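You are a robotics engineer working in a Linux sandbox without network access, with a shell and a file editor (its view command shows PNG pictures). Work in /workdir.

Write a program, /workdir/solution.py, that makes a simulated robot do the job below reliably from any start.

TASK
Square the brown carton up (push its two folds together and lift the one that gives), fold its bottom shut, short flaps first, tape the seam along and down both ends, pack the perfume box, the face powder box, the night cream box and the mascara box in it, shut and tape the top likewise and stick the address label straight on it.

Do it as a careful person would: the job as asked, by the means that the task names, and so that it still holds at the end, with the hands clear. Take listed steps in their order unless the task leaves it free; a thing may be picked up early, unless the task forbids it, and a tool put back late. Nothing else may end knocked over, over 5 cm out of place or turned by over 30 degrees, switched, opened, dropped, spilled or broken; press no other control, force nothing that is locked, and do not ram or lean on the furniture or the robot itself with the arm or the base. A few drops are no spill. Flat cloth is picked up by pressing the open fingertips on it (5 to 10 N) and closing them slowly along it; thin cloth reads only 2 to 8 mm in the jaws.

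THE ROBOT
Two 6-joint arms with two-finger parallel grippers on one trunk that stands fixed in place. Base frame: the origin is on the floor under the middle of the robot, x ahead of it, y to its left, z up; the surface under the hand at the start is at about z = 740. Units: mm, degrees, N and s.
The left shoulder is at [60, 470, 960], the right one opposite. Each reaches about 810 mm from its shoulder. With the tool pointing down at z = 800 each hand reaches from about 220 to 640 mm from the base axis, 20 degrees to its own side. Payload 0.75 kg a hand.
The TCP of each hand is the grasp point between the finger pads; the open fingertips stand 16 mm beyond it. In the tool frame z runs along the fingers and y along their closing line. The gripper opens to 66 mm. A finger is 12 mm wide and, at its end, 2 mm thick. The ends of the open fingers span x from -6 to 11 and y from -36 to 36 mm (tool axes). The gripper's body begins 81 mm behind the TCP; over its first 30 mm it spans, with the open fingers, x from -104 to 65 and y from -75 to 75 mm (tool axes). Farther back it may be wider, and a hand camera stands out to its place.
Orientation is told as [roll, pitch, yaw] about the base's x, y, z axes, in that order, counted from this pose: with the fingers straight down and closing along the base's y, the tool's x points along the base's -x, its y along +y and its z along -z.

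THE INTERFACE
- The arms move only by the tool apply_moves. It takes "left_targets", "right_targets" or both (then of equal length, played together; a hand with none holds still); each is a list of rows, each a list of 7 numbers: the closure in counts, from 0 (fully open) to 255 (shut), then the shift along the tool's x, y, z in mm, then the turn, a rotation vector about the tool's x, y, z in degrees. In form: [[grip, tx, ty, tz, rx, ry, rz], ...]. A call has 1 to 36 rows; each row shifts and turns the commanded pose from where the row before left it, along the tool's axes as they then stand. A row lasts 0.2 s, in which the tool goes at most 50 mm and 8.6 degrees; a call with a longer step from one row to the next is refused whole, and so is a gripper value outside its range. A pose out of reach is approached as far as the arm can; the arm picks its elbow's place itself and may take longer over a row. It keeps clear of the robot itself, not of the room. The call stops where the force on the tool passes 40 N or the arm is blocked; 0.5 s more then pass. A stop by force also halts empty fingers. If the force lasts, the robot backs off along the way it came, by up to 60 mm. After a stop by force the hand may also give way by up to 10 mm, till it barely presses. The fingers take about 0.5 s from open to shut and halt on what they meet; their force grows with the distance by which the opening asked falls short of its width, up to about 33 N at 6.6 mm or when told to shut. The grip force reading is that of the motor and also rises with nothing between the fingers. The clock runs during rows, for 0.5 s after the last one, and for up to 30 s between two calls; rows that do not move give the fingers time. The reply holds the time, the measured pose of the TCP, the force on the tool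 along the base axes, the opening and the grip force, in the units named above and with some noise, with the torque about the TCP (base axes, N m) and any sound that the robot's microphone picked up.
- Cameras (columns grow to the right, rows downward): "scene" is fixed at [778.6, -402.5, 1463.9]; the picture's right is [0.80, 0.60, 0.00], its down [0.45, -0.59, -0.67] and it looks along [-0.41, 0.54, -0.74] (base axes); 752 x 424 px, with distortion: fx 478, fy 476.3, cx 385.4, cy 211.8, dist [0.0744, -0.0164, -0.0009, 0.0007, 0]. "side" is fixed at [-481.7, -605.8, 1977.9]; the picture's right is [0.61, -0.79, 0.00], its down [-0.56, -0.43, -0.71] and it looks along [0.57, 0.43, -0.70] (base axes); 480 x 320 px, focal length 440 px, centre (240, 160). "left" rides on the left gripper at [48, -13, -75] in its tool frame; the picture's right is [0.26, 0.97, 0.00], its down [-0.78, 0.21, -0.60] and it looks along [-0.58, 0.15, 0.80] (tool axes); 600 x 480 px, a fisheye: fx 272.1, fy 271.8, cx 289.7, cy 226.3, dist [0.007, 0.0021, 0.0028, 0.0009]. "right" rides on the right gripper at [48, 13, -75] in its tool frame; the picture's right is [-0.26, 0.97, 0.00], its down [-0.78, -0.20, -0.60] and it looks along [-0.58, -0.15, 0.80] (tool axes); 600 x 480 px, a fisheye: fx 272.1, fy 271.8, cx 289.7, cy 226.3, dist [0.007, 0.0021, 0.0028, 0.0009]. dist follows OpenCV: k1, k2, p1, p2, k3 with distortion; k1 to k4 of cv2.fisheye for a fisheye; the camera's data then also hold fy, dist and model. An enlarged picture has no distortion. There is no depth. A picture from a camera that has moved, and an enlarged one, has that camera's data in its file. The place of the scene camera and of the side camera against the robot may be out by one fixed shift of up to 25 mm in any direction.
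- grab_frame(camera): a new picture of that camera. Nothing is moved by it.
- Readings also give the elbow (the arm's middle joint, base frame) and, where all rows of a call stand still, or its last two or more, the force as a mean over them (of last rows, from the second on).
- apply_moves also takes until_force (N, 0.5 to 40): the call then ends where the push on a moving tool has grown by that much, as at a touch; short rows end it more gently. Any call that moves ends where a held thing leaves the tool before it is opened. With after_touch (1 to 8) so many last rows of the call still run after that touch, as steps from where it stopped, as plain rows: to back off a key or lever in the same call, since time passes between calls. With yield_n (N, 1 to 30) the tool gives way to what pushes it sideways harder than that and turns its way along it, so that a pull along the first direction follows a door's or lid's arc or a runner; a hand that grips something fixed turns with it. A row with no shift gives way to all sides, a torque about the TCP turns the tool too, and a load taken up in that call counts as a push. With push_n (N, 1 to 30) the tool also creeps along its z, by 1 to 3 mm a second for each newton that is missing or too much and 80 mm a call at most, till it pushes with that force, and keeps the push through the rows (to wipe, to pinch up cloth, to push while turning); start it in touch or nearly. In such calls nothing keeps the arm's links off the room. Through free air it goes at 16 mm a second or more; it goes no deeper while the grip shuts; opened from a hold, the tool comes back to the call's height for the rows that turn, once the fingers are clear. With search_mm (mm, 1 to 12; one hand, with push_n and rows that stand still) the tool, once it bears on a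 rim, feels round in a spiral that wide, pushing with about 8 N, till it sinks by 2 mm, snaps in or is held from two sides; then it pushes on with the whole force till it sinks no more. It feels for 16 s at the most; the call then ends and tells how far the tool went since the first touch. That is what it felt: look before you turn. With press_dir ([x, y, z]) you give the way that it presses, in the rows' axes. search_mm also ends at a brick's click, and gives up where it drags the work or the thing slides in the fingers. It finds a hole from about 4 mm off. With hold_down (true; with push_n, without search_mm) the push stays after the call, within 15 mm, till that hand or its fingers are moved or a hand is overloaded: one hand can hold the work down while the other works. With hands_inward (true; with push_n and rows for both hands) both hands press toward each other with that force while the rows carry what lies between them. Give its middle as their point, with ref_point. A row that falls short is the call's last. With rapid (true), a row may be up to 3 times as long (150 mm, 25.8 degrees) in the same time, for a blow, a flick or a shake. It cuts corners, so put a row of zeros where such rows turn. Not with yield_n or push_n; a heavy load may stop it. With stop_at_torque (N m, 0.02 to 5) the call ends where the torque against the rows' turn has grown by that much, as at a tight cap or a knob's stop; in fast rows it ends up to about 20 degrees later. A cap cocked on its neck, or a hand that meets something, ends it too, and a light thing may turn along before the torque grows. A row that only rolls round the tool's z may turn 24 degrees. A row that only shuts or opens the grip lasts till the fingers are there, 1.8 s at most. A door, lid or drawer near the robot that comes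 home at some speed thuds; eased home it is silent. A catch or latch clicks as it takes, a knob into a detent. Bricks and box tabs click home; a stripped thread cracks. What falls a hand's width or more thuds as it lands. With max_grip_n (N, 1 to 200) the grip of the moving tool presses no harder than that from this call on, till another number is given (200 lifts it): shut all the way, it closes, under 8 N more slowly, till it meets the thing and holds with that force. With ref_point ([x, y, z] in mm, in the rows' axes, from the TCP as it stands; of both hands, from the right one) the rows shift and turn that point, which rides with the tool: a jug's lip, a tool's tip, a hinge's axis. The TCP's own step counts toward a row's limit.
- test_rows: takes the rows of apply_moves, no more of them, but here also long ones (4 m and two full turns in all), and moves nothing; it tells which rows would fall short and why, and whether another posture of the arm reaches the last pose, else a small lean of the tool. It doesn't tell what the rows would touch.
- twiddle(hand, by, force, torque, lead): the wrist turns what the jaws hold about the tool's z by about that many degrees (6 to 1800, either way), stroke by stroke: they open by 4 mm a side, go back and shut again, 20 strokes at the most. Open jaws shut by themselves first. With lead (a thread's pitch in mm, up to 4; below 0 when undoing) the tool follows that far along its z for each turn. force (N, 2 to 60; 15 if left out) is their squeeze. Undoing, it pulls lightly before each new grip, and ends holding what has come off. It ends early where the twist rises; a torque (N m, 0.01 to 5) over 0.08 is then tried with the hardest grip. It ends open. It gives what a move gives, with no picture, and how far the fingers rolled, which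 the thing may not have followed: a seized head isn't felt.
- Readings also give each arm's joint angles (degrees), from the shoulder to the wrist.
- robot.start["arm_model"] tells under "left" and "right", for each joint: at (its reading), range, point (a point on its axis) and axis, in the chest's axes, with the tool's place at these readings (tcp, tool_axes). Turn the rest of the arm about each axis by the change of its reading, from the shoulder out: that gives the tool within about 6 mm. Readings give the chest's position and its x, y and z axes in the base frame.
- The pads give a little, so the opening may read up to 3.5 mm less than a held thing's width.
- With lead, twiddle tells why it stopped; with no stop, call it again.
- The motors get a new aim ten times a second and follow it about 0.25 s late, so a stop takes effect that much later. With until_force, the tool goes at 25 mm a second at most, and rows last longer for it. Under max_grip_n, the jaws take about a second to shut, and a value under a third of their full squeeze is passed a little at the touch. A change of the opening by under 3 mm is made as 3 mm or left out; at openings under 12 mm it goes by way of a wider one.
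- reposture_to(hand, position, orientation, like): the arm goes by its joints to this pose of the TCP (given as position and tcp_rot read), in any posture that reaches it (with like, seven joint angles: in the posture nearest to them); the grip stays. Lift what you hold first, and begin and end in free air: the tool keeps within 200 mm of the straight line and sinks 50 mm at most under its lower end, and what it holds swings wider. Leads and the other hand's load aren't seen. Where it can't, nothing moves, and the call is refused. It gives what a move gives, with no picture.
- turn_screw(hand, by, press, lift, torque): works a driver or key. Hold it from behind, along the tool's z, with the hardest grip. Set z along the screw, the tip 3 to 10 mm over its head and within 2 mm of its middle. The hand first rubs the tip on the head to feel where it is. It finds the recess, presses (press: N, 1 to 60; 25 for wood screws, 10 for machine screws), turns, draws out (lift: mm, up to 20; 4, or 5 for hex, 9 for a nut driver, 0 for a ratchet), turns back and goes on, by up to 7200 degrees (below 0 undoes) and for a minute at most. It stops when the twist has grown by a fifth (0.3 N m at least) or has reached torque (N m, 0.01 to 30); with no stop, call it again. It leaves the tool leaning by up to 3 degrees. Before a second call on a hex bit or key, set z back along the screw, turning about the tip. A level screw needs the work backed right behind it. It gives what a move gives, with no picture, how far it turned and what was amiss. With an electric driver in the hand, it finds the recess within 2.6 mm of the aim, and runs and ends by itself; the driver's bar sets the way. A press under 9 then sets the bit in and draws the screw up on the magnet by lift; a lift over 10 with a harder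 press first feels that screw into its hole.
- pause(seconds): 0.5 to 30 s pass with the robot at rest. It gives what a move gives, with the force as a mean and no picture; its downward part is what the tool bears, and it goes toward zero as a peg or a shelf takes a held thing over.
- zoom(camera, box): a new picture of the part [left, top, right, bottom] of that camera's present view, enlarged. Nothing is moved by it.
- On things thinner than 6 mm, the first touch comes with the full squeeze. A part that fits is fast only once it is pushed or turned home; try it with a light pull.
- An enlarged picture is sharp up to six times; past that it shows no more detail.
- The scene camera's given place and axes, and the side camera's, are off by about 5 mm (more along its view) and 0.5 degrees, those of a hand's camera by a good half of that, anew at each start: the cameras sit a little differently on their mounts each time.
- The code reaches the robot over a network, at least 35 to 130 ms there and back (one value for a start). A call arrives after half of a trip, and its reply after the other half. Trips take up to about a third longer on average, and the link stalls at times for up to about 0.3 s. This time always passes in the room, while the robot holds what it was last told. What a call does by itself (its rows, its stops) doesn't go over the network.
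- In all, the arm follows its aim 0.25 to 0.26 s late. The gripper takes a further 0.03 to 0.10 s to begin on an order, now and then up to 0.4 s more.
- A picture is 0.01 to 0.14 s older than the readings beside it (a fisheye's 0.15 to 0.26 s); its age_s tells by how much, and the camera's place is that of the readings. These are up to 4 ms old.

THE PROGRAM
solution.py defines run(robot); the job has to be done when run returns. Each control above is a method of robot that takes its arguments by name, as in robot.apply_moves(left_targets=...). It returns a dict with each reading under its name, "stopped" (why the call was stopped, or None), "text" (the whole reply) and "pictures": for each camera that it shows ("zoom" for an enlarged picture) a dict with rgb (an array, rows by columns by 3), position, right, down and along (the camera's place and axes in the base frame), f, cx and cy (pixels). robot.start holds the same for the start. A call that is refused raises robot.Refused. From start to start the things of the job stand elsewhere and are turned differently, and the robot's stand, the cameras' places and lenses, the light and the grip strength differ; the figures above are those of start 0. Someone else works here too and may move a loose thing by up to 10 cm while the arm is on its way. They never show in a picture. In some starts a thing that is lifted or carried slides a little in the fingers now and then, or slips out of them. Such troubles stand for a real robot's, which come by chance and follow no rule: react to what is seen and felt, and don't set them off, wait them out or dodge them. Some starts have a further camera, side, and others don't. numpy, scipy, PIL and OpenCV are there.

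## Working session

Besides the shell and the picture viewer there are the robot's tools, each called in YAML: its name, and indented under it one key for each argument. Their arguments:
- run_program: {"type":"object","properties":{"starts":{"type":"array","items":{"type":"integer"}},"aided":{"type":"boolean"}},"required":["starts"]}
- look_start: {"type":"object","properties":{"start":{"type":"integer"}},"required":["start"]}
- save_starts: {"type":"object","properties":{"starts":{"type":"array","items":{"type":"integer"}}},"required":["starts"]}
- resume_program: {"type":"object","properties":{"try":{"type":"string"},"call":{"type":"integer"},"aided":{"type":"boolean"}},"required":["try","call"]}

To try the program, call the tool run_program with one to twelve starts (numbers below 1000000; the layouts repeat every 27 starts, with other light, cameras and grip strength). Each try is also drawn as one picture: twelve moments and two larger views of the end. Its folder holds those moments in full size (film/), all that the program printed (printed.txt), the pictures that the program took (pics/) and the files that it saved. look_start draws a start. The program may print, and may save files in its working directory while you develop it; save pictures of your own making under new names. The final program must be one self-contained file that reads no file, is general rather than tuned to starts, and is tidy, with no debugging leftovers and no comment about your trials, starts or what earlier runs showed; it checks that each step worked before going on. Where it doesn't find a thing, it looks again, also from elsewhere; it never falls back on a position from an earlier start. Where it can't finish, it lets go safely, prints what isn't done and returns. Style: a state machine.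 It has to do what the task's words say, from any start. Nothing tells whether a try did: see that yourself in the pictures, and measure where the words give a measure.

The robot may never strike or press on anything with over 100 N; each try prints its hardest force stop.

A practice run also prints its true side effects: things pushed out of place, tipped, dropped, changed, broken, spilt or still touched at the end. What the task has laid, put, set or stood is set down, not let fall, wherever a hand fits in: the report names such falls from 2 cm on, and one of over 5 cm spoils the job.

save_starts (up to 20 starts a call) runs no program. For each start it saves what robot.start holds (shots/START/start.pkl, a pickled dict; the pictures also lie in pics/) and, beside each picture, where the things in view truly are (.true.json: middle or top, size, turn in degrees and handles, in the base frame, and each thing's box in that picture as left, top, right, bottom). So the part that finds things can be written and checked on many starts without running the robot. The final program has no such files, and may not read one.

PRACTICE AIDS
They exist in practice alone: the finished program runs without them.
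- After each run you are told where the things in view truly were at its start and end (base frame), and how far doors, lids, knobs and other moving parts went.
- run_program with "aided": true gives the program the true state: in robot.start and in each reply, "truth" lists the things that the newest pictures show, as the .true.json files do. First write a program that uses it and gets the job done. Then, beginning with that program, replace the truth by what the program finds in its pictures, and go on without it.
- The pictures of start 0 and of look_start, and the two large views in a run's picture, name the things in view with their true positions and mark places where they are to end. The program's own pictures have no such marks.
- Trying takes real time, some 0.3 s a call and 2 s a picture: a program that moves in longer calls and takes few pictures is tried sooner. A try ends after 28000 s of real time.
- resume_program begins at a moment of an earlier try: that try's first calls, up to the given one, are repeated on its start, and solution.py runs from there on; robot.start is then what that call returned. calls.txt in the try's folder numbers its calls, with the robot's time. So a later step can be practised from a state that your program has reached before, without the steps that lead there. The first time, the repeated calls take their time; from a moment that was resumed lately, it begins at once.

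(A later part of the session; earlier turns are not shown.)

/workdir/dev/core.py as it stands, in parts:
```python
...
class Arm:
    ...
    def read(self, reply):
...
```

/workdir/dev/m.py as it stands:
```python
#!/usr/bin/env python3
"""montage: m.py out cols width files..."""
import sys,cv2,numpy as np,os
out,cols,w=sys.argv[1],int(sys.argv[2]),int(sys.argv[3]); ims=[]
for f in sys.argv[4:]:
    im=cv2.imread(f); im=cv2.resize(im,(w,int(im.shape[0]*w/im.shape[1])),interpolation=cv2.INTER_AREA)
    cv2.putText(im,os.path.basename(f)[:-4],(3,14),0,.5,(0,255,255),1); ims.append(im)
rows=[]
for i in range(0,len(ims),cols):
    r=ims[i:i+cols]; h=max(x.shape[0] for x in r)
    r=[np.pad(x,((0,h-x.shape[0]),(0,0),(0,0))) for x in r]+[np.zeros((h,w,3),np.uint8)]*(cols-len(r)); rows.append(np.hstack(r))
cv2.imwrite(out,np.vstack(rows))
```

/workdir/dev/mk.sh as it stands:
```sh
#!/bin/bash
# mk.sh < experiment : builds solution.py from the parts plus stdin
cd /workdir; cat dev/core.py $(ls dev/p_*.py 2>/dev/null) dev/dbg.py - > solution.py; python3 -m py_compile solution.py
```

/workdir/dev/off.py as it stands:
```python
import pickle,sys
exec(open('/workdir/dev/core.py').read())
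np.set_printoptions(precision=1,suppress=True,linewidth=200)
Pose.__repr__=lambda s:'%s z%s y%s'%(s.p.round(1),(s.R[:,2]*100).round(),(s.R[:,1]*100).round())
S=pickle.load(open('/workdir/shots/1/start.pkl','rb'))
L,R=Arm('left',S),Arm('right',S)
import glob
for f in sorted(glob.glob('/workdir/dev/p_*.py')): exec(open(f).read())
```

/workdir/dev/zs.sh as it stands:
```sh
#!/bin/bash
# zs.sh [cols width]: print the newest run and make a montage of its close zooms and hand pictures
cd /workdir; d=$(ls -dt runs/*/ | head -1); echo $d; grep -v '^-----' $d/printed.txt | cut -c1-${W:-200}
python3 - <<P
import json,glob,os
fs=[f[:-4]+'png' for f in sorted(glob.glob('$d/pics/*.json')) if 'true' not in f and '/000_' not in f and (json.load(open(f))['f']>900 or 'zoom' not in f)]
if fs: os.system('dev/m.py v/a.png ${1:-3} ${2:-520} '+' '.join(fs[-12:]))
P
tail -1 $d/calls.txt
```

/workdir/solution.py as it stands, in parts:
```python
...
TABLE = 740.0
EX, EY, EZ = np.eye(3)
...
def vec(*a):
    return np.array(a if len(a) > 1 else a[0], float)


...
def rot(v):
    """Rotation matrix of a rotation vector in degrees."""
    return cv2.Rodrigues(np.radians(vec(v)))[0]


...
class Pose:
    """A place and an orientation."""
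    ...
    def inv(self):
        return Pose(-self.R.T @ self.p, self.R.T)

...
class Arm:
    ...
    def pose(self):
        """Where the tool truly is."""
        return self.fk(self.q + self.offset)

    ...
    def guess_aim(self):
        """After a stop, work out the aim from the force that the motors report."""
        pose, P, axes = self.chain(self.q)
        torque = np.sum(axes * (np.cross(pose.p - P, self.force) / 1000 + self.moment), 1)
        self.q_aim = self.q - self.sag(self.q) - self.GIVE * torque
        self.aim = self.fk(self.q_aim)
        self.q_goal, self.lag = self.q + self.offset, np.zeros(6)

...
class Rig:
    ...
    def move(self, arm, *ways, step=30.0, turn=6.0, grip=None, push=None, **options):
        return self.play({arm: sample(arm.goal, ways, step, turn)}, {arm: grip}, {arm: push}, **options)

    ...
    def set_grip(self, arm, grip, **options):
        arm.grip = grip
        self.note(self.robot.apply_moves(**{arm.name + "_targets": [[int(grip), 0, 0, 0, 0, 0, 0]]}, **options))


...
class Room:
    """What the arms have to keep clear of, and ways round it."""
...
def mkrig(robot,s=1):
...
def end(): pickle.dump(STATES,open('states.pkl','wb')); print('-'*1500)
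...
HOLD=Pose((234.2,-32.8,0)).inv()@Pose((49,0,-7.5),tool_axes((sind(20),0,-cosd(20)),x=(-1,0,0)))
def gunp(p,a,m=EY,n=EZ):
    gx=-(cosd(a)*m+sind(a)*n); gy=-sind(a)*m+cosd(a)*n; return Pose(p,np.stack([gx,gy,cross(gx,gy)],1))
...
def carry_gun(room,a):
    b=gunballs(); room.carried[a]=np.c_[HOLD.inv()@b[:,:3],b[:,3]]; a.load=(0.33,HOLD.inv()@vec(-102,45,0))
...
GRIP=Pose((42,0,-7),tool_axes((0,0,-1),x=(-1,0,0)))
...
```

resume_program:
  try: "064_start1"
  call: 281
  aided: true

```text
start 1: the program crashed; ended at 458 s after 27 calls; force stops 0; side effects: pc gun is still touched; picture: runs/065_start1/film.png
truly, at the start (base frame, mm): perfume box middle [323.0, 280.0, 757.0], turned 13.0 degrees; brown carton inside top [355.0, 105.0, 813.0], turned -90.0 degrees; face powder box middle [459.0, -317.0, 752.0], turned -10.0 degrees; night cream box middle [473.0, 291.0, 758.0], turned 164.0 degrees; mascara box middle [359.0, -225.0, 751.0], turned 175.0 degrees; address label middle [513.0, -240.0, 815.0], turned -90.0 degrees; brown carton left bottom flap middle [318.0, 135.0, 748.0], turned to 0.0 degrees (shut 90.0, open 0.0); brown carton front bottom flap middle [314.0, 105.0, 742.0], turned to 0.0 degrees (shut 90.0, open 0.0); brown carton left wall middle [395.0, 135.0, 748.0], turned to 2.0 degrees (shut 90.0, open 0.0); brown carton back bottom flap middle [314.0, -35.0, 751.0], turned to 0.0 degrees (shut 90.0, open 0.0); brown carton right bottom flap middle [318.0, -65.0, 744.0], turned to -0.0 degrees (shut 90.0, open 0.0); brown carton left top flap middle [472.0, 135.0, 748.0], turned to 0.0 degrees (shut 90.0, open 0.0); brown carton front top flap middle [476.0, 105.0, 742.0], turned to 0.0 degrees (shut 90.0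, open 0.0); brown carton back wall middle [395.0, -35.0, 751.0], turned to 178.0 degrees (shut 90.0, open 0.0); brown carton right wall middle [395.0, -65.0, 744.0], turned to 2.0 degrees (shut 90.0, open 0.0); brown carton back top flap middle [476.0, -35.0, 751.0], turned to 0.0 degrees (shut 90.0, open 0.0)
truly, at the end (base frame, mm): brown carton middle [358.0, 90.0, 856.0], turned -158.0 degrees; perfume box middle [323.0, 280.0, 757.0], turned 13.0 degrees; brown carton inside top [385.0, 23.0, 896.0], turned -158.0 degrees; face powder box middle [459.0, -317.0, 752.0], turned -10.0 degrees; night cream box middle [472.0, 292.0, 758.0], turned 163.0 degrees; mascara box middle [359.0, -225.0, 751.0], turned 175.0 degrees; address label middle [513.0, -240.0, 815.0], turned -90.0 degrees; red tape gun middle [595.0, 101.0, 1102.0], turned -165.0 degrees; brown carton back bottom flap middle [397.0, -11.0, 902.0], turned to 90.3 degrees (shut 90.0, open 0.0); brown carton back wall middle [410.0, -44.0, 856.0], turned to 90.6 degrees (shut 90.0, open 0.0); brown carton left bottom flap middle [445.0, 48.0, 898.0], turned to 89.9 degrees (shut 90.0, open 0.0); brown carton right bottom flap middle [323.0, -2.0, 898.0], turned to 89.9 degrees (shut 90.0, open 0.0); brown carton front bottom flap middle [371.0, 57.0, 902.0], turned to 90.3 degrees (shut 90.0, open 0.0); brown carton left wall middle [479.0, 61.0, 856.0], turned to 89.4 degrees (shut 90.0, open 0.0); brown carton right wall middle [290.0, -15.0, 856.0], turned to 89.4 degrees (shut 90.0, open 0.0); label feeder middle [576.0, -240.0, 777.0], turned -90.0 degrees
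truly, parts that move: brown carton left bottom flap turns from 90 (shut) to 0 (open) degrees: 0 at the start, 0 to 90 on the way, 89.9 at the end; brown carton front bottom flap turns from 90 (shut) to 0 (open) degrees: 0 at the start, 0 to 90.4 on the way, 90.3 at the end; brown carton left wall turns from 90 (shut) to 0 (open) degrees: 2 at the start, 2 to 89.4 on the way, 89.4 at the end; brown carton back bottom flap turns from 90 (shut) to 0 (open) degrees: 0 at the start, 0 to 90.3 on the way, 90.3 at the end; brown carton right bottom flap turns from 90 (shut) to 0 (open) degrees: -0 at the start, -0 to 90 on the way, 89.9 at the end; brown carton left top flap turns from 90 (shut) to 0 (open) degrees: 0 at the start, -1.2 to 1.3 on the way, 1.3 at the end; brown carton front top flap turns from 90 (shut) to 0 (open) degrees: 0 at the start, 0 to 0 on the way, 0 at the end; brown carton back wall turns from 90 (shut) to 0 (open) degrees: 178 at the start, 90.6 to 178 on the way, 90.6 at the end
3  5.2 -4. ] w 23.6 [-48.    1.9] ['snap']
[150. 260.  60.] [0. 0.] read [145.1   0.6 230.2] 60.3 true [174.4   3.3 212.6  69.6] F [-1.2  1.6 -6.2] w 23.6 [-48.    1.9] []
[]
------------------------------------------------------------------------------------------------------------------------------------------------------------------------------------------------------------------------------------------------------------------------------------------------------------------------------------------------------------------------------------------------------------------------------------------------------------------------------------------------------------------------------------------------------------------------------------------------------------------------------------------------------------------------------------------------------------------------------------------------------------------------------------------------------------------------------------------------------------------------------------------------------------------------------------------------------------------------------------------------------------------------------------------------------------------------------------------------------------------------------------------------------------------------------------------------------------------------------------------------------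------------------------------------------------------------------------------------------------------------------------------------------------------------------------------------------------------------------------------------------------------------------------------------------------------
Traceback (most recent call last):
  File "solution.py", line 723, in run
    print(R.postures(P)); reach(room,R,[P,P.back(5)],but=()); zoomat(g,R,S@(104,0,130),90)
                          ~~~~~^^^^^^^^^^^^^^^^^^^^^^^^^^^^^
  File "solution.py", line 654, in reach
    path,qs,gap=room.choose(a,[dense(ways)],but=but); room.travel(a,qs[0],grip); return gap
                ~~~~~~~~~~~^^^^^^^^^^^^^^^^^^^^^^^^^
  File "solution.py", line 559, in choose
    raise Trouble("the %s arm does not reach %s" % (arm.name, paths[0][-1].p.round()))
<run_path>.Trouble: the right arm does not reach [625.  -0. 996.]
```

```bash
cd /workdir; W=260 dev/zs.sh 3 500
```

```text
runs/065_start1/
restored 0.49
[116. 140.  25.] [-9. -1.] read [102.1   3.5 134.8] 23.9 true [116.4   8.9 102.8  33.4] F [ 6.9 -0.3 -2.7] w 23.6 [0. 0.] ['rip']
[116. 128.  25.] [-9. -1.] read [101.9   2.6 123.1] 24.0 true [116.3   6.1  90.6  33.5] F [ 5.4  0.6 -1.7] w 23.6 [-0.1 -0.1] []
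[116. 128.  35.] [-5. -1.] read [100.   12.1  63.4] 30.8 true [117.4  15.5  33.   40.2] F [-2.   1.6 -2.3] w 23.8 [-0.2  1.1] ['stopped in row 12 (left hand): the arm was blocked; the commanded pose is now the measured one']
[116. 128.  42.] [-5. -1.] read [ 81.2  -2.1 107. ] 39.4 true [103.2   2.9  79.   48.9] F [ 7.9 -5.8 -7.6] w 23.8 [-30.4  -0.1] []
[116. 128.  48.] [-5. -1.] read [ 79.8  -2.8 106.8] 45.0 true [104.2   2.1  82.3  54.6] F [ 7.9 -5.9 -6.4] w 23.8 [-30.4  -0.1] []
[116. 128.  54.] [-5. -1.] read [ 82.5  -2.2 107.7] 50.9 true [108.7   2.9  85.9  60.3] F [ 7.7 -5.6 -6.2] w 23.6 [-31.4   0.1] []
[116. 128.  60.] [-5. -1.] read [ 78.6  -4.2 108.2] 56.2 true [106.1  -1.8  89.2  65.5] F [ 6.7 -6.1 -6.5] w 23.6 [-40.5   1.1] []
[116. 128.  66.] [-5. -1.] read [ 78.3  -4.8 107.2] 62.2 true [109.1  -0.9  90.6  71.8] F [ 6.5 -5.9 -6.4] w 23.6 [-47.8   1.7] []
[150. 135.  60.] [0. 0.] read [144.    1.4 118.9] 61.3 true [173.8   3.3 101.6  70.7] F [-6.3  5.2 -4. ] w 23.6 [-48.    1.9] ['snap']
[150. 260.  60.] [0. 0.] read [145.1   0.6 230.2] 60.3 true [174.4   3.3 212.6  69.6] F [-1.2  1.6 -6.2] w 23.6 [-48.    1.9] []
[]
Traceback (most recent call last):
  File "solution.py", line 723, in run
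    print(R.postures(P)); reach(room,R,[P,P.back(5)],but=()); zoomat(g,R,S@(104,0,130),90)
                          ~~~~~^^^^^^^^^^^^^^^^^^^^^^^^^^^^^
  File "solution.py", line 654, in reach
    path,qs,gap=room.choose(a,[dense(ways)],but=but); room.travel(a,qs[0],grip); return gap
                ~~~~~~~~~~~^^^^^^^^^^^^^^^^^^^^^^^^^
  File "solution.py", line 559, in choose
    raise Trouble("the %s arm does not reach %s" % (arm.name, paths[0][-1].p.round()))
<run_path>.Trouble: the right arm does not reach [625.  -0. 996.]
308 458.1 s zoom
```

```bash
cd /workdir; cat > dev/t.py <<'E'
exec(open('/workdir/dev/off.py').read())
st=pickle.load(open('/workdir/runs/065_start1/states.pkl','rb'))
for t,(l,r) in st[:9]: print(t,l['q'],l['q_aim'],l['q_goal'])
E
python3 dev/t.py; python3 - <<'E'
import glob,os
fs=sorted(glob.glob('/workdir/runs/065_start1/pics/*zoom*.png'))
print(fs)
os.system('/workdir/dev/m.py /workdir/v/a.png 3 520 '+' '.join(fs[3:6]+fs[-3:]))
E
```

```text
427.3 [ 14.9  57.6  49.2 101.7  56.3 131.2] [ 18.   56.9  47.2 102.6  56.8 136.2] [ 15.1  58.   46.9 100.9  54.7 136.5]
429.0 [ 15.   58.4  50.  102.8  56.2 129.2] [ 18.   58.1  47.5 103.5  57.3 134.6] [ 15.1  59.1  47.2 101.8  55.  134.9]
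432.3 [ 15.9  57.8  57.2 104.   55.3 116.5] [ 17.9  49.7  56.1 105.3  55.8 120.8] [ 16.5  52.1  55.9 103.6  54.1 122.6]
433.5 [ 15.9  57.8  57.2 104.   55.3 116.5] [ 17.9  49.7  56.1 105.3  55.8 120.8] [ 16.5  52.1  55.9 103.6  54.1 122.6]
440.5 [ 19.2  48.8  63.3 105.   54.8 109.7] [ 19.   45.1  61.8 106.7  55.  112.4] [ 17.6  47.5  61.6 105.   53.3 113.9]
442.6 [ 20.4  45.3  67.8 106.4  54.2 102.5] [ 20.1  41.4  66.6 108.   54.3 105.1] [ 18.7  43.7  66.4 106.3  52.6 106.3]
444.7 [ 21.3  41.7  72.5 108.2  53.4  94.8] [ 21.4  37.8  71.3 109.5  53.5  97.6] [ 20.   40.1  71.1 107.8  51.7  98.6]
446.8 [ 23.   38.4  76.9 110.2  52.3  87.5] [ 22.8  34.5  75.8 111.3  52.6  89.8] [ 21.4  36.7  75.6 109.6  50.9  90.6]
448.9 [ 24.5  35.3  81.5 112.7  51.7  78.9] [ 24.4  31.4  80.2 113.2  51.7  81.8] [ 23.   33.6  80.  111.5  50.   82.5]
['/workdir/runs/065_start1/pics/321_zoom.png', '/workdir/runs/065_start1/pics/323_zoom.png', '/workdir/runs/065_start1/pics/324_zoom.png', '/workdir/runs/065_start1/pics/326_zoom.png', '/workdir/runs/065_start1/pics/328_zoom.png', '/workdir/runs/065_start1/pics/331_zoom.png', '/workdir/runs/065_start1/pics/333_zoom.png', '/workdir/runs/065_start1/pics/336_zoom.png', '/workdir/runs/065_start1/pics/338_zoom.png', '/workdir/runs/065_start1/pics/340_zoom.png', '/workdir/runs/065_start1/pics/342_zoom.png', '/workdir/runs/065_start1/pics/344_zoom.png', '/workdir/runs/065_start1/pics/346_zoom.png', '/workdir/runs/065_start1/pics/348_zoom.png', '/workdir/runs/065_start1/pics/349_zoom.png']
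```

View /workdir/v/a.png

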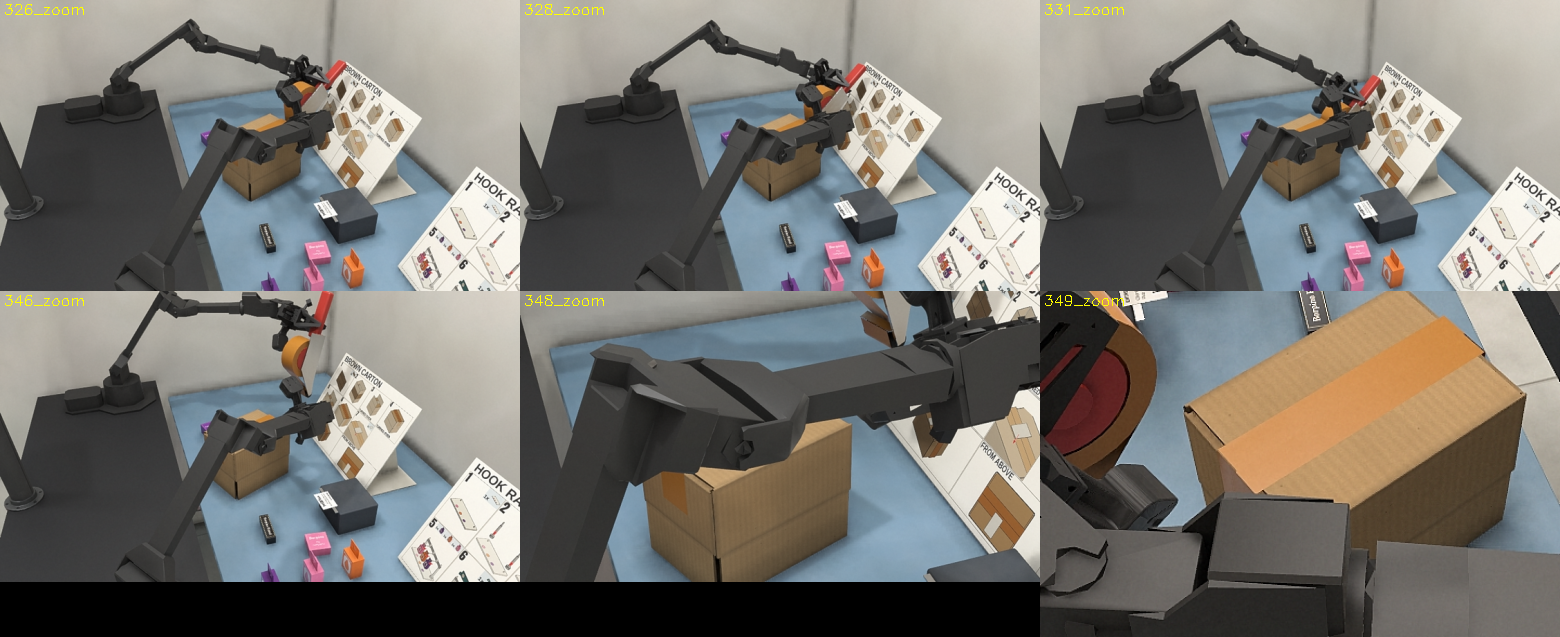

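```bash
cd /workdir
tail -6 runs/065_start1/calls.txt
dev/mk.sh <<'E'
def run(robot):
  try:
    global HOLD
    g=mkrig(robot); L,R=g.arms; room=Room(g); HOLD=Pose((234.2,-32.8,0)).inv()@GRIP; carry_gun(room,L)
    S=Pose((430,39,TABLE),rot(22*EZ)); L.aim=L.reading; L.guess_aim()
    W=lambda s,z,a: S@gunp((s,0,z),a,EX)@HOLD
    def to(s,z,a,step=5):
        why=g.move(L,W(s,z,a),step=step,turn=3); print(vec(s,z,a),why,L.q,'err',L.q_aim-L.q,'w',L.width,'F',L.force)
    to(102,200,40,15); to(102,135,24,10); to(102,135,30,3); to(102,135,36,3); to(102,135,24); to(102,160,24); to(102,135,18); to(102,160,18); to(102,160,40)
    g.set_grip(L,150); print(L.width,g.reply['left_grasp_force']); g.set_grip(L,255); print(L.width,g.reply['left_grasp_force'])
  finally: end()
E
sed -i 's/g.set_grip(L,150); print(L.width,g.reply\[.left_grasp_force.\]); g.set_grip(L,255); //' solution.py
```

```text
303 452.0 s zoom
304 454.4 s apply_moves
305 454.5 s zoom
306 457.9 s apply_moves
307 458.0 s zoom
308 458.1 s zoom
```

resume_program:
  try: "065_start1"
  call: 308
  aided: true

```text
start 1: the program ran to its end; ended at 480 s after 11 calls; force stops 0; side effects: pc gun is still touched; picture: runs/066_start1/film.png
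truly, at the start (base frame, mm): perfume box middle [323.0, 280.0, 757.0], turned 13.0 degrees; brown carton inside top [355.0, 105.0, 813.0], turned -90.0 degrees; face powder box middle [459.0, -317.0, 752.0], turned -10.0 degrees; night cream box middle [473.0, 291.0, 758.0], turned 164.0 degrees; mascara box middle [359.0, -225.0, 751.0], turned 175.0 degrees; address label middle [513.0, -240.0, 815.0], turned -90.0 degrees; brown carton left bottom flap middle [318.0, 135.0, 748.0], turned to 0.0 degrees (shut 90.0, open 0.0); brown carton front bottom flap middle [314.0, 105.0, 742.0], turned to 0.0 degrees (shut 90.0, open 0.0); brown carton left wall middle [395.0, 135.0, 748.0], turned to 2.0 degrees (shut 90.0, open 0.0); brown carton back bottom flap middle [314.0, -35.0, 751.0], turned to 0.0 degrees (shut 90.0, open 0.0); brown carton right bottom flap middle [318.0, -65.0, 744.0], turned to -0.0 degrees (shut 90.0, open 0.0); brown carton left top flap middle [472.0, 135.0, 748.0], turned to 0.0 degrees (shut 90.0, open 0.0); brown carton front top flap middle [476.0, 105.0, 742.0], turned to 0.0 degrees (shut 90.0, open 0.0); brown carton back wall middle [395.0, -35.0, 751.0], turned to 178.0 degrees (shut 90.0, open 0.0); brown carton right wall middle [395.0, -65.0, 744.0], turned to 2.0 degrees (shut 90.0, open 0.0); brown carton back top flap middle [476.0, -35.0, 751.0], turned to 0.0 degrees (shut 90.0, open 0.0)
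truly, at the end (base frame, mm): brown carton middle [358.0, 90.0, 856.0], turned -158.0 degrees; perfume box middle [323.0, 280.0, 757.0], turned 13.0 degrees; brown carton inside top [385.0, 23.0, 896.0], turned -158.0 degrees; face powder box middle [459.0, -317.0, 752.0], turned -10.0 degrees; night cream box middle [472.0, 292.0, 758.0], turned 163.0 degrees; mascara box middle [359.0, -225.0, 751.0], turned 175.0 degrees; address label middle [513.0, -240.0, 815.0], turned -90.0 degrees; red tape gun middle [612.0, 115.0, 910.0], turned -162.0 degrees; carton leaflet middle [744.0, 15.0, 873.0], turned -90.0 degrees; brown carton left wall middle [479.0, 61.0, 856.0], turned to 89.4 degrees (shut 90.0, open 0.0); brown carton back bottom flap middle [397.0, -11.0, 902.0], turned to 90.3 degrees (shut 90.0, open 0.0); brown carton back wall middle [410.0, -44.0, 856.0], turned to 90.6 degrees (shut 90.0, open 0.0); brown carton left bottom flap middle [445.0, 48.0, 898.0], turned to 89.9 degrees (shut 90.0, open 0.0); brown carton left top flap middle [478.0, 60.0, 779.0], turned to 1.3 degrees (shut 90.0, open 0.0); brown carton right bottom flap middle [323.0, -2.0, 898.0], turned to 89.9 degrees (shut 90.0, open 0.0); brown carton front bottom flap middle [371.0, 57.0, 902.0], turned to 90.3 degrees (shut 90.0, open 0.0)
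truly, parts that move: brown carton left bottom flap turns from 90 (shut) to 0 (open) degrees: 0 at the start, 0 to 90 on the way, 89.9 at the end; brown carton front bottom flap turns from 90 (shut) to 0 (open) degrees: 0 at the start, 0 to 90.3 on the way, 90.3 at the end; brown carton left wall turns from 90 (shut) to 0 (open) degrees: 2 at the start, 2 to 89.4 on the way, 89.4 at the end; brown carton back bottom flap turns from 90 (shut) to 0 (open) degrees: 0 at the start, 0 to 90.3 on the way, 90.3 at the end; brown carton right bottom flap turns from 90 (shut) to 0 (open) degrees: -0 at the start, -0 to 89.9 on the way, 89.9 at the end; brown carton left top flap turns from 90 (shut) to 0 (open) degrees: 0 at the start, -1.2 to 1.3 on the way, 1.3 at the end; brown carton front top flap turns from 90 (shut) to 0 (open) degrees: 0 at the start, 0 to 0 on the way, 0 at the end; brown carton back wall turns from 90 (shut) to 0 (open) degrees: 178 at the start, 90.6 to 178 on the way, 90.6 at the end
.9  0.2  1.9] w 23.6 F [-8.8  2.8 -2.6]
[102. 135.  30.] None [ 16.   52.9  57.8 104.3  55.7 119.8] err [ 0.2 -4.   0.4  2.6 -0.3  1.2] w 23.6 F [11.6 -2.1 -7.7]
[102. 135.  36.] None [ 16.9  48.7  62.5 105.2  54.6 112.7] err [ 0.1 -3.6  0.1  2.5  0.1  1.3] w 23.6 F [ 7.  -1.7 -6.7]
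[102. 135.  24.] None [ 15.2  55.6  53.5 103.4  56.  126.3] err [-0.1 -1.5 -0.3  2.5  0.3  1.8] w 23.6 F [-9.7  2.4 -2.3]
[102. 160.  24.] None [ 15.2  55.6  52.5 101.6  55.4 129.6] err [-0.1 -5.  -0.2  2.3 -0.2  2.1] w 23.6 F [  8.   -1.6 -10.4]
[102. 135.  18.] None [ 14.5  59.7  48.7 102.6  56.7 132.9] err [-0.  -1.7  0.2  3.   0.1  1.9] w 23.6 F [-8.6  2.1 -2.5]
[102. 160.  18.] None [ 14.5  59.8  48.9 101.3  56.  135.8] err [-0.  -5.5 -0.5  2.2 -0.1  2.2] w 23.6 F [ 10.1  -2.7 -12.3]
[102. 160.  40.] stopped in row 6 (left hand): the arm was blocked; the commanded pose is now the measured one [ 15.3  59.6  53.4 101.4  55.5 128.7] err [-0.8 -2.1 -1.   1.6 -0.1  2.7] w 23.6 F [-6.4  1.5 -2.3]
23.6 28.7
------------------------------------------------------------------------------------------------------------------------------------------------------------------------------------------------------------------------------------------------------------------------------------------------------------------------------------------------------------------------------------------------------------------------------------------------------------------------------------------------------------------------------------------------------------------------------------------------------------------------------------------------------------------------------------------------------------------------------------------------------------------------------------------------------------------------------------------------------------------------------------------------------------------------------------------------------------------------------------------------------------------------------------------------------------------------------------------------------------------------------------------------------------------------------------------------------------------------------------------------------------------------------------------------------------------------------------------------------------------------------------------------------------------------------------------------------------------------------------------------------------------------------------------------------------
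```

```bash
cd /workdir; W=260 dev/zs.sh 3 500
```

```text
runs/066_start1/
restored 0.64
[102. 200.  40.] None [ 17.8  40.9  60.7  98.8  52.1 119. ] err [-0.3 -1.1 -0.3  2.5  0.3  2.1] w 23.6 F [ 0.8 -0.3 -2.7]
[102. 135.  24.] None [ 15.2  55.5  53.5 103.3  56.2 126.2] err [-0.  -1.4 -0.3  2.9  0.2  1.9] w 23.6 F [-8.8  2.8 -2.6]
[102. 135.  30.] None [ 16.   52.9  57.8 104.3  55.7 119.8] err [ 0.2 -4.   0.4  2.6 -0.3  1.2] w 23.6 F [11.6 -2.1 -7.7]
[102. 135.  36.] None [ 16.9  48.7  62.5 105.2  54.6 112.7] err [ 0.1 -3.6  0.1  2.5  0.1  1.3] w 23.6 F [ 7.  -1.7 -6.7]
[102. 135.  24.] None [ 15.2  55.6  53.5 103.4  56.  126.3] err [-0.1 -1.5 -0.3  2.5  0.3  1.8] w 23.6 F [-9.7  2.4 -2.3]
[102. 160.  24.] None [ 15.2  55.6  52.5 101.6  55.4 129.6] err [-0.1 -5.  -0.2  2.3 -0.2  2.1] w 23.6 F [  8.   -1.6 -10.4]
[102. 135.  18.] None [ 14.5  59.7  48.7 102.6  56.7 132.9] err [-0.  -1.7  0.2  3.   0.1  1.9] w 23.6 F [-8.6  2.1 -2.5]
[102. 160.  18.] None [ 14.5  59.8  48.9 101.3  56.  135.8] err [-0.  -5.5 -0.5  2.2 -0.1  2.2] w 23.6 F [ 10.1  -2.7 -12.3]
[102. 160.  40.] stopped in row 6 (left hand): the arm was blocked; the commanded pose is now the measured one [ 15.3  59.6  53.4 101.4  55.5 128.7] err [-0.8 -2.1 -1.   1.6 -0.1  2.7] w 23.6 F [-6.4  1.5 -2.3]
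23.6 28.7
319 480.1 s pause
```

```bash
cd /workdir
cat dev/layouts.py; python3 - <<'E'
import json,glob
for s in range(27):
    T={}
    for f in glob.glob('/workdir/shots/%d/pics/*.true.json'%s):
        for t in json.load(open(f))['things']: T[t['name']]=t
    g=lambda n:(T[n]['centre'][:2],T[n]['yaw']) if n in T else None
    print(s,'leaf',g('carton leaflet'),'feed',g('label feeder'),'gun',g('red tape gun'),'car',g('brown carton'))
E
```

```text
import json,glob,numpy as np,cv2
def things(s):
    T={}
    for f in sorted(glob.glob('/workdir/shots/%d/pics/*.true.json'%s)):
        for t in json.load(open(f))['things']: T[t['name'].replace('brown carton','c')]=t
    return T
if __name__=='__main__':
    exec(open('/workdir/dev/off.py').read())
    tiles=[]
    for s in range(27):
        T=things(s); S_=pickle.load(open('/workdir/shots/%d/start.pkl'%s,'rb')); v=View(S_['pictures']['scene'])
        k=2.6; ys,xs=np.meshgrid(np.arange(600,-500,-k),np.arange(850,130,-k))
        im=v.pick(v.rgb,v.project(np.stack([xs,ys,0*xs+745],-1))).copy()
        P=lambda x,y:(int((600-y)/k),int((850-x)/k))
        for n,t in T.items():
            if 'size' in t and 'centre' in t:
                c=t['centre'];a=np.radians(t['yaw']);u=np.array([np.cos(a),np.sin(a)]);w=np.array([-u[1],u[0]])
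                pts=[P(*(np.array(c[:2])+i*u*t['size'][0]/2+j*w*t['size'][1]/2)) for i,j in((1,1),(1,-1),(-1,-1),(-1,1))]
                cv2.polylines(im,[np.array(pts)],True,(255,0,0),1)
        for x in (300,400,500,600): cv2.line(im,P(x,600),P(x,580),(0,0,0),1)
        cv2.drawMarker(im,P(450,60),(0,0,0),0,10)
        cv2.putText(im,str(s),(3,16),0,.6,(255,255,0),2); tiles.append(im[...,::-1])
    tiles.append(0*tiles[0])
    cv2.imwrite('/workdir/v/layouts.png',np.vstack([np.hstack(tiles[i:i+4]) for i in range(0,28,4)]))
0 leaf None feed None gun None car None
1 leaf None feed None gun None car None
2 leaf None feed None gun None car None
3 leaf None feed None gun ([491.0, 488.0], 3.0) car ([338.0, 114.0], -90.0)
4 leaf None feed ([563.0, -149.0], -95.0) gun None car None
5 leaf None feed None gun None car ([338.0, 12.0], -67.0)
6 leaf None feed None gun ([507.0, 484.0], 6.0) car ([414.0, 111.0], -11.0)
7 leaf None feed None gun None car None
8 leaf None feed ([569.0, -188.0], -92.0) gun None car ([405.0, 125.0], -95.0)
9 leaf None feed None gun ([563.0, 508.0], 1.0) car ([411.0, 205.0], -35.0)
10 leaf None feed None gun None car None
11 leaf None feed None gun None car ([377.0, 81.0], -69.0)
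12 leaf None feed ([576.0, -240.0], -90.0) gun ([424.0, 410.0], 0.0) car ([395.0, 105.0], -90.0)
13 leaf None feed None gun ([488.0, 508.0], 1.0) car ([409.0, 215.0], -90.0)
14 leaf None feed None gun None car None
15 leaf None feed None gun None car None
16 leaf None feed None gun None car None
17 leaf None feed None gun ([524.0, 410.0], 0.0) car None
18 leaf None feed None gun None car ([418.0, 142.0], -79.0)
19 leaf None feed None gun None car None
20 leaf None feed None gun None car ([413.0, 106.0], -7.0)
21 leaf None feed None gun None car None
22 leaf None feed None gun ([445.0, 544.0], 5.0) car None
23 leaf None feed None gun None car ([396.0, 142.0], -93.0)
24 leaf None feed None gun None car None
25 leaf None feed ([576.0, -240.0], -90.0) gun None car ([395.0, 105.0], -90.0)
26 leaf None feed None gun None car None
```

View /workdir/v/layouts.png

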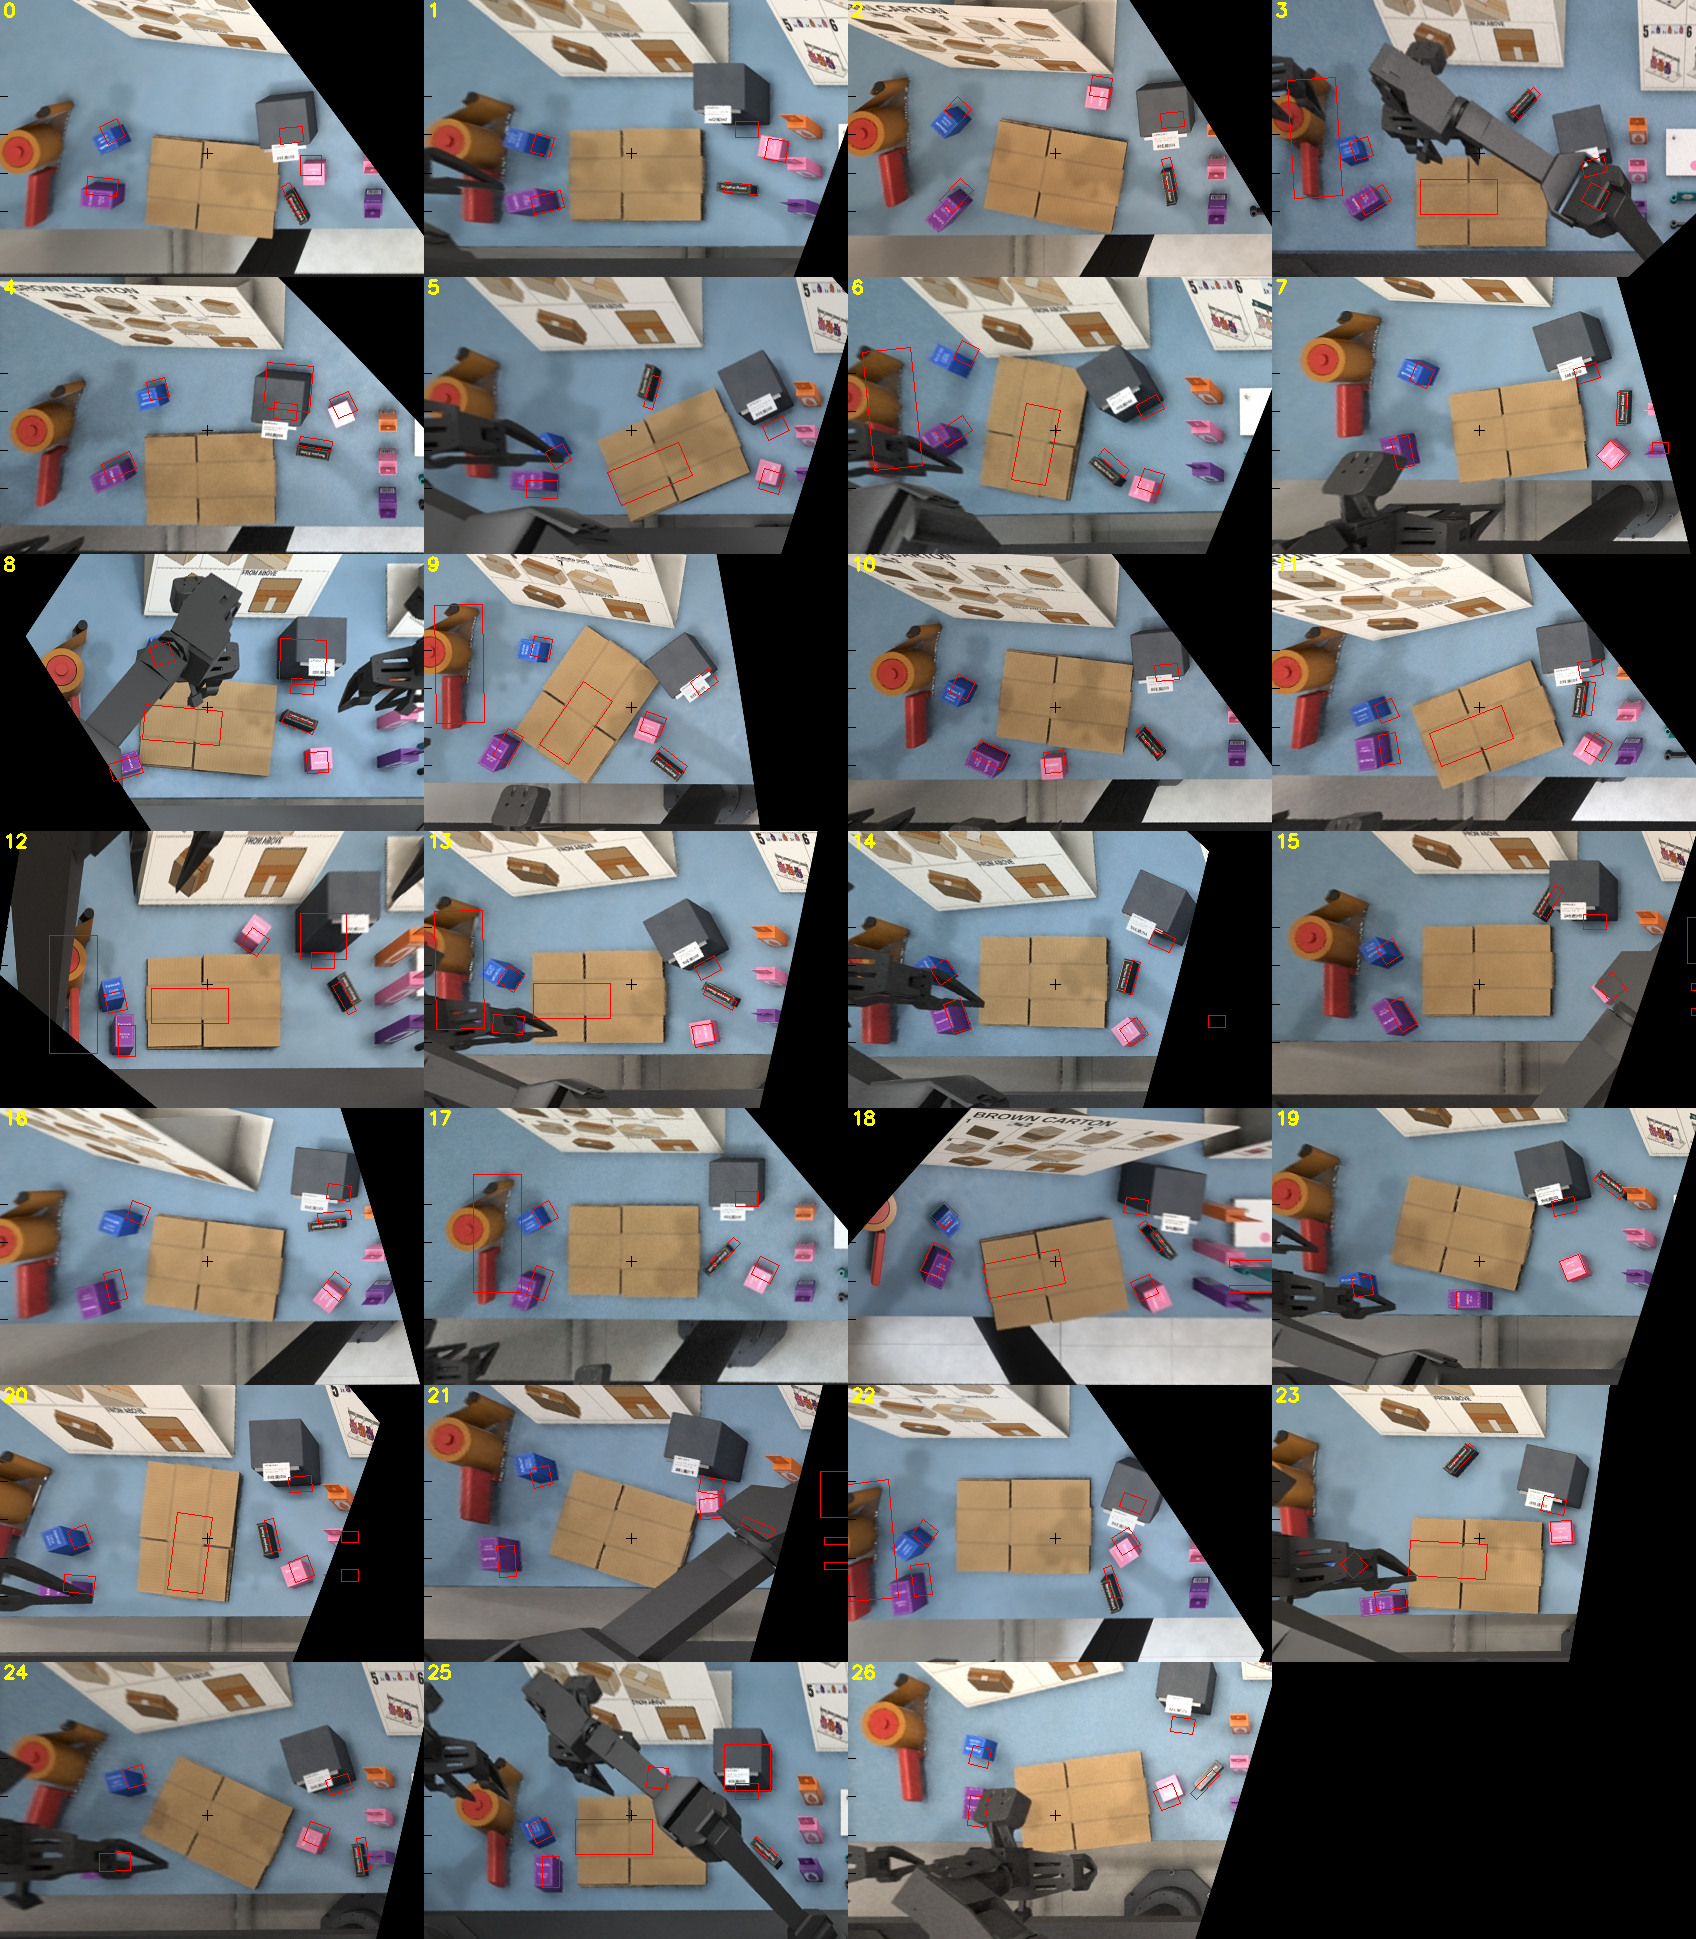

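```bash
cd /workdir
for r in 032 033 034 035 037; do echo "== $r"; awk '/^def run/{p=1} p' runs/${r}_start1/solution.py; done
```

```text
== 032
def run(robot):
    g=mkrig(robot); L,R=g.arms
    box=[170,60,520,330]; C=(-1,0,16); X=460
    # drag
    p=Pose((395,60,752),tool_axes((0,0,-1),y=(0,1,0))).back(16)
    go(g,L,p.shifted((0,0,50)),0); g.move(L,p,step=12,push=((0,0,-7),(4,0,16))); g.move(L,p.shifted((X-395,0,0)),step=12,push=((0,0,-7),(4,0,16)))
    g.move(L,p.shifted((X-395,0,70)),grip=255); T=truth(g,'scene',box,0); print(walls(T))
    def tl(y,z,t): return Pose((X,y,z),tool_axes((0,-sind(t),-cosd(t)),y=(1,0,0)))@Pose(-vec(C))
    def tr(y,z,t): return Pose((X,y,z),tool_axes((0,sind(t),-cosd(t)),y=(-1,0,0)))@Pose(-vec(C))
    y0=T['c left wall']['centre'][1]+70; a,b=19,22
    l0=tl(y0+12,740+11*sind(a),a); r0=tr(y0-352,740+11*sind(b),b)
    go(g,L,l0.shifted((0,0,60))); go(g,R,r0.shifted((0,0,60)),255)
    g.move_both([l0.shifted((0,0,12))],[r0.shifted((0,0,12))],step=15,free=True)
    g.play({L:sample(L.goal,[l0],4)+[l0]*2,R:sample(R.goal,[r0],4)+[r0]*2},pushes={L:((0,0,-8),C),R:((0,0,-8),C)})
    zl,zr=(L.pose@C)[2],(R.pose@C)[2]; print(zl,zr)
    l1=tl(y0,zl,a); r1=tr(y0-340,zr+5.7,b)
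    g.play({L:sample(L.goal,[l1],3),R:sample(R.goal,[r1.shifted((0,-10,0)),r1],3)},pushes={L:((0,0,-2),C)})
    for F in (10,25):
        g.play({L:[l1]*3,R:[r1]*3},pushes={L:((0,-F,-2),C),R:((0,F,0),C)}); print(F,L.pose@C,R.pose@C,truth(g,'scene',box,0)['c left wall']['now'])
    tip=R.pose@C; tl0=L.pose@C
    def arc(t): return tr(tip[1]+140*(cosd(2)-cosd(t)),tip[2]+140*(sind(t)-sind(2)),b)
    a0=2
    for t,F,lam in ((8,25,19),(16,18,19),(30,10,25),(45,6,38),(60,4,40),(75,3,40),(90,2,40),(103,2,45)):
        P={L:((0,-F,-3),C),R:((0,F,0),C)}; l2=tl(tl0[1],zl+11*(sind(lam)-sind(a)),lam)
        s=g.play({L:[L.goal.toward(l2,x) for x in np.linspace(0,1,6)[1:]],R:[arc(x) for x in np.linspace(a0,t,6)[1:]]+[arc(t)]},pushes=P); a0=t
        T=truth(g,'scene',box,0); print(t,F,s,L.pose.p-l2.p,R.pose.p-arc(t).p,L.force,R.force,flaps(T))
    g.play({R:[arc(x) for x in np.linspace(a0,40,12)]}); T=truth(g,'scene',box,0); print(flaps(T))
    g.move_both([L.goal.shifted((0,10,10)),L.goal.shifted((-40,60,160))],[R.goal.shifted((0,-15,20)),R.goal.shifted((-60,-40,80))])
    T=TT(g); print(flaps(T),walls(T))
    end()
== 033
def run(robot):
    g=mkrig(robot); L,R=g.arms
    g.swing(L,vec(0,-20,100,0,80,0),grip=0)
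    T=TT(g); c=vec(T['c back wall']['centre'])
    ps=55; G=Pose(c+(-116+15,-44,0),tool_axes((cosd(ps),sind(ps),0),x=(1,0,0)))
    pre=G.back(55); pre=pre.turned(-pre.R[:,0]*8*np.sign(pre.R[2,1])*-1,pre.p); print(G,pre,R.postures(G),R.q)
    if pre.R[2,2]>0: pre=G.back(55); pre=pre.turned(-pre.R[:,0]*8*np.sign(pre.R[2,1]),pre.p)
    go(g,R,pre.shifted((0,-30,90)),60); g.move(R,pre,free=True); TT(g)
    g.move(R,G,step=12); g.set_grip(R,255); show(g,'grip',[R]); T=TT(g); print(flaps(T))
    G1=Pose((G.p[0]+40,G.p[1],1015),G.R); g.move(R,G1,step=15); T=TT(g); print(flaps(T))
    G2=Pose((492,-14,1015),rot(90*EY)@G.R); print(R.postures(G2),R.q)
    g.move(R,G2,step=15,turn=5); T=TT(g); print(flaps(T),walls(T))
    G3=G2.shifted((0,0,957-1015)); g.move(R,G3,step=8); T=TT(g); print(flaps(T),walls(T))
    g.set_grip(R,150); g.move(R,G3.shifted((0,-20,50)),G3.shifted((-60,-150,80))); T=TT(g); print(flaps(T),walls(T))
    end()
== 034
def run(robot):
    g=mkrig(robot); L,R=g.arms; C=vec(4,0,16)
    T=TT(g,('side',)); H=vec(T['c back wall']['centre'])+(-1.7,100,15); t0=T['c right wall']['now']
    def at(t,off=0):
        n=vec(cosd(t),sind(t),0); d=vec(-sind(t),cosd(t),0); m=vec(cosd(t/2+45),sind(t/2+45),0)
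        return Pose(H+d*105+n*(7+off),tool_axes(-m*sind(65)-EZ*cosd(65),x=-EZ))@Pose(-C)
    go(g,L,at(t0,40).shifted((0,0,60)),255); g.move(L,at(t0,20),free=True)
    for top in (100,115,130,145):
        g.play({L:[at(t) for t in np.arange(t0,top+1,4)]}); T=TT(g,('side',)); print(top,flaps(T),L.force)
        g.play({L:[at(t) for t in np.arange(top,t0-1,-4)]}); T=TT(g,('side',)); print('  back',flaps(T),L.force)
    end()
== 035
def run(robot):
    g=mkrig(robot); L,R=g.arms; C=vec(4,0,16)
    T=TT(g,('side',)); H=vec(T['c left bottom flap']['pivot']); d=unit(T['c left bottom flap']['axis']); n=cross(EZ,d); n*=np.sign(n[1]); print(H,n)
    def at(f,off=0):
        lam=np.interp(f,[0,90,135],[60,25,10]); up=-n*sind(f)+EZ*cosd(f); out=n*cosd(f)+EZ*sind(f)
        return Pose(H+up*48+out*(7+off),tool_axes(-n*sind(lam)-EZ*cosd(lam),x=n))@Pose(-C)
    g.move(L,at(0,40),at(0,15),free=True)
    for top in (30,60,90,115,135):
        g.play({L:[at(t) for t in np.arange(0,top+1,5)]}); T=TT(g,('side',)); print(top,flaps(T),L.force,L.pose.p-L.goal.p)
        g.play({L:[at(t) for t in np.arange(top,-1,-8)]+[at(0,15)]}); T=TT(g,('side',)); print('  back',flaps(T),L.force)
    g.note(robot.pause(seconds=20)); T=TT(g,('side',)); print('  later',flaps(T))
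    end()
== 037
def run(robot):
    g=mkrig(robot); L,R=g.arms; C=vec(4,0,16)
    T=TT(g,('side',)); print(flaps(T)); Hs={L:vec(T['c left bottom flap']['pivot']),R:vec(T['c right bottom flap']['pivot'])}; n0=unit(Hs[L]-Hs[R]); print(Hs.values())
    def at(a,f,off=0):
        n=n0*a.side; lam=np.interp(f,[0,90,135],[55,30,22]); up=-n*sind(f)+EZ*cosd(f); out=n*cosd(f)+EZ*sind(f)
        return Pose(Hs[a]+up*48+out*(5+off)+EX*6,tool_axes(-n*sind(lam)-EZ*cosd(lam),x=-EX))@Pose(-C)
    for a in g.arms: g.move(a,a.goal.shifted((0,40*a.side,30))); print(enter(g,a,[at(a,0,70),at(a,0),at(a,90),at(a,135)],255))
    g.move_both([at(L,0,15)],[at(R,0,15)],free=True)
    for top in (30,60,90,115,135):
        g.play({a:[at(a,t) for t in np.arange(0,top+1,5)] for a in g.arms}); T=TT(g,('side',)); print(top,flaps(T),L.force,L.pose.p-L.goal.p,R.force,R.pose.p-R.goal.p)
        g.play({a:[at(a,t) for t in np.arange(top,-1,-8)]+[at(a,0,10)] for a in g.arms}); T=TT(g,('side',)); print('  back',flaps(T),T['c back wall']['centre'])
    g.note(robot.pause(seconds=20)); T=TT(g,('side',)); print('  later',flaps(T))
    end()
```

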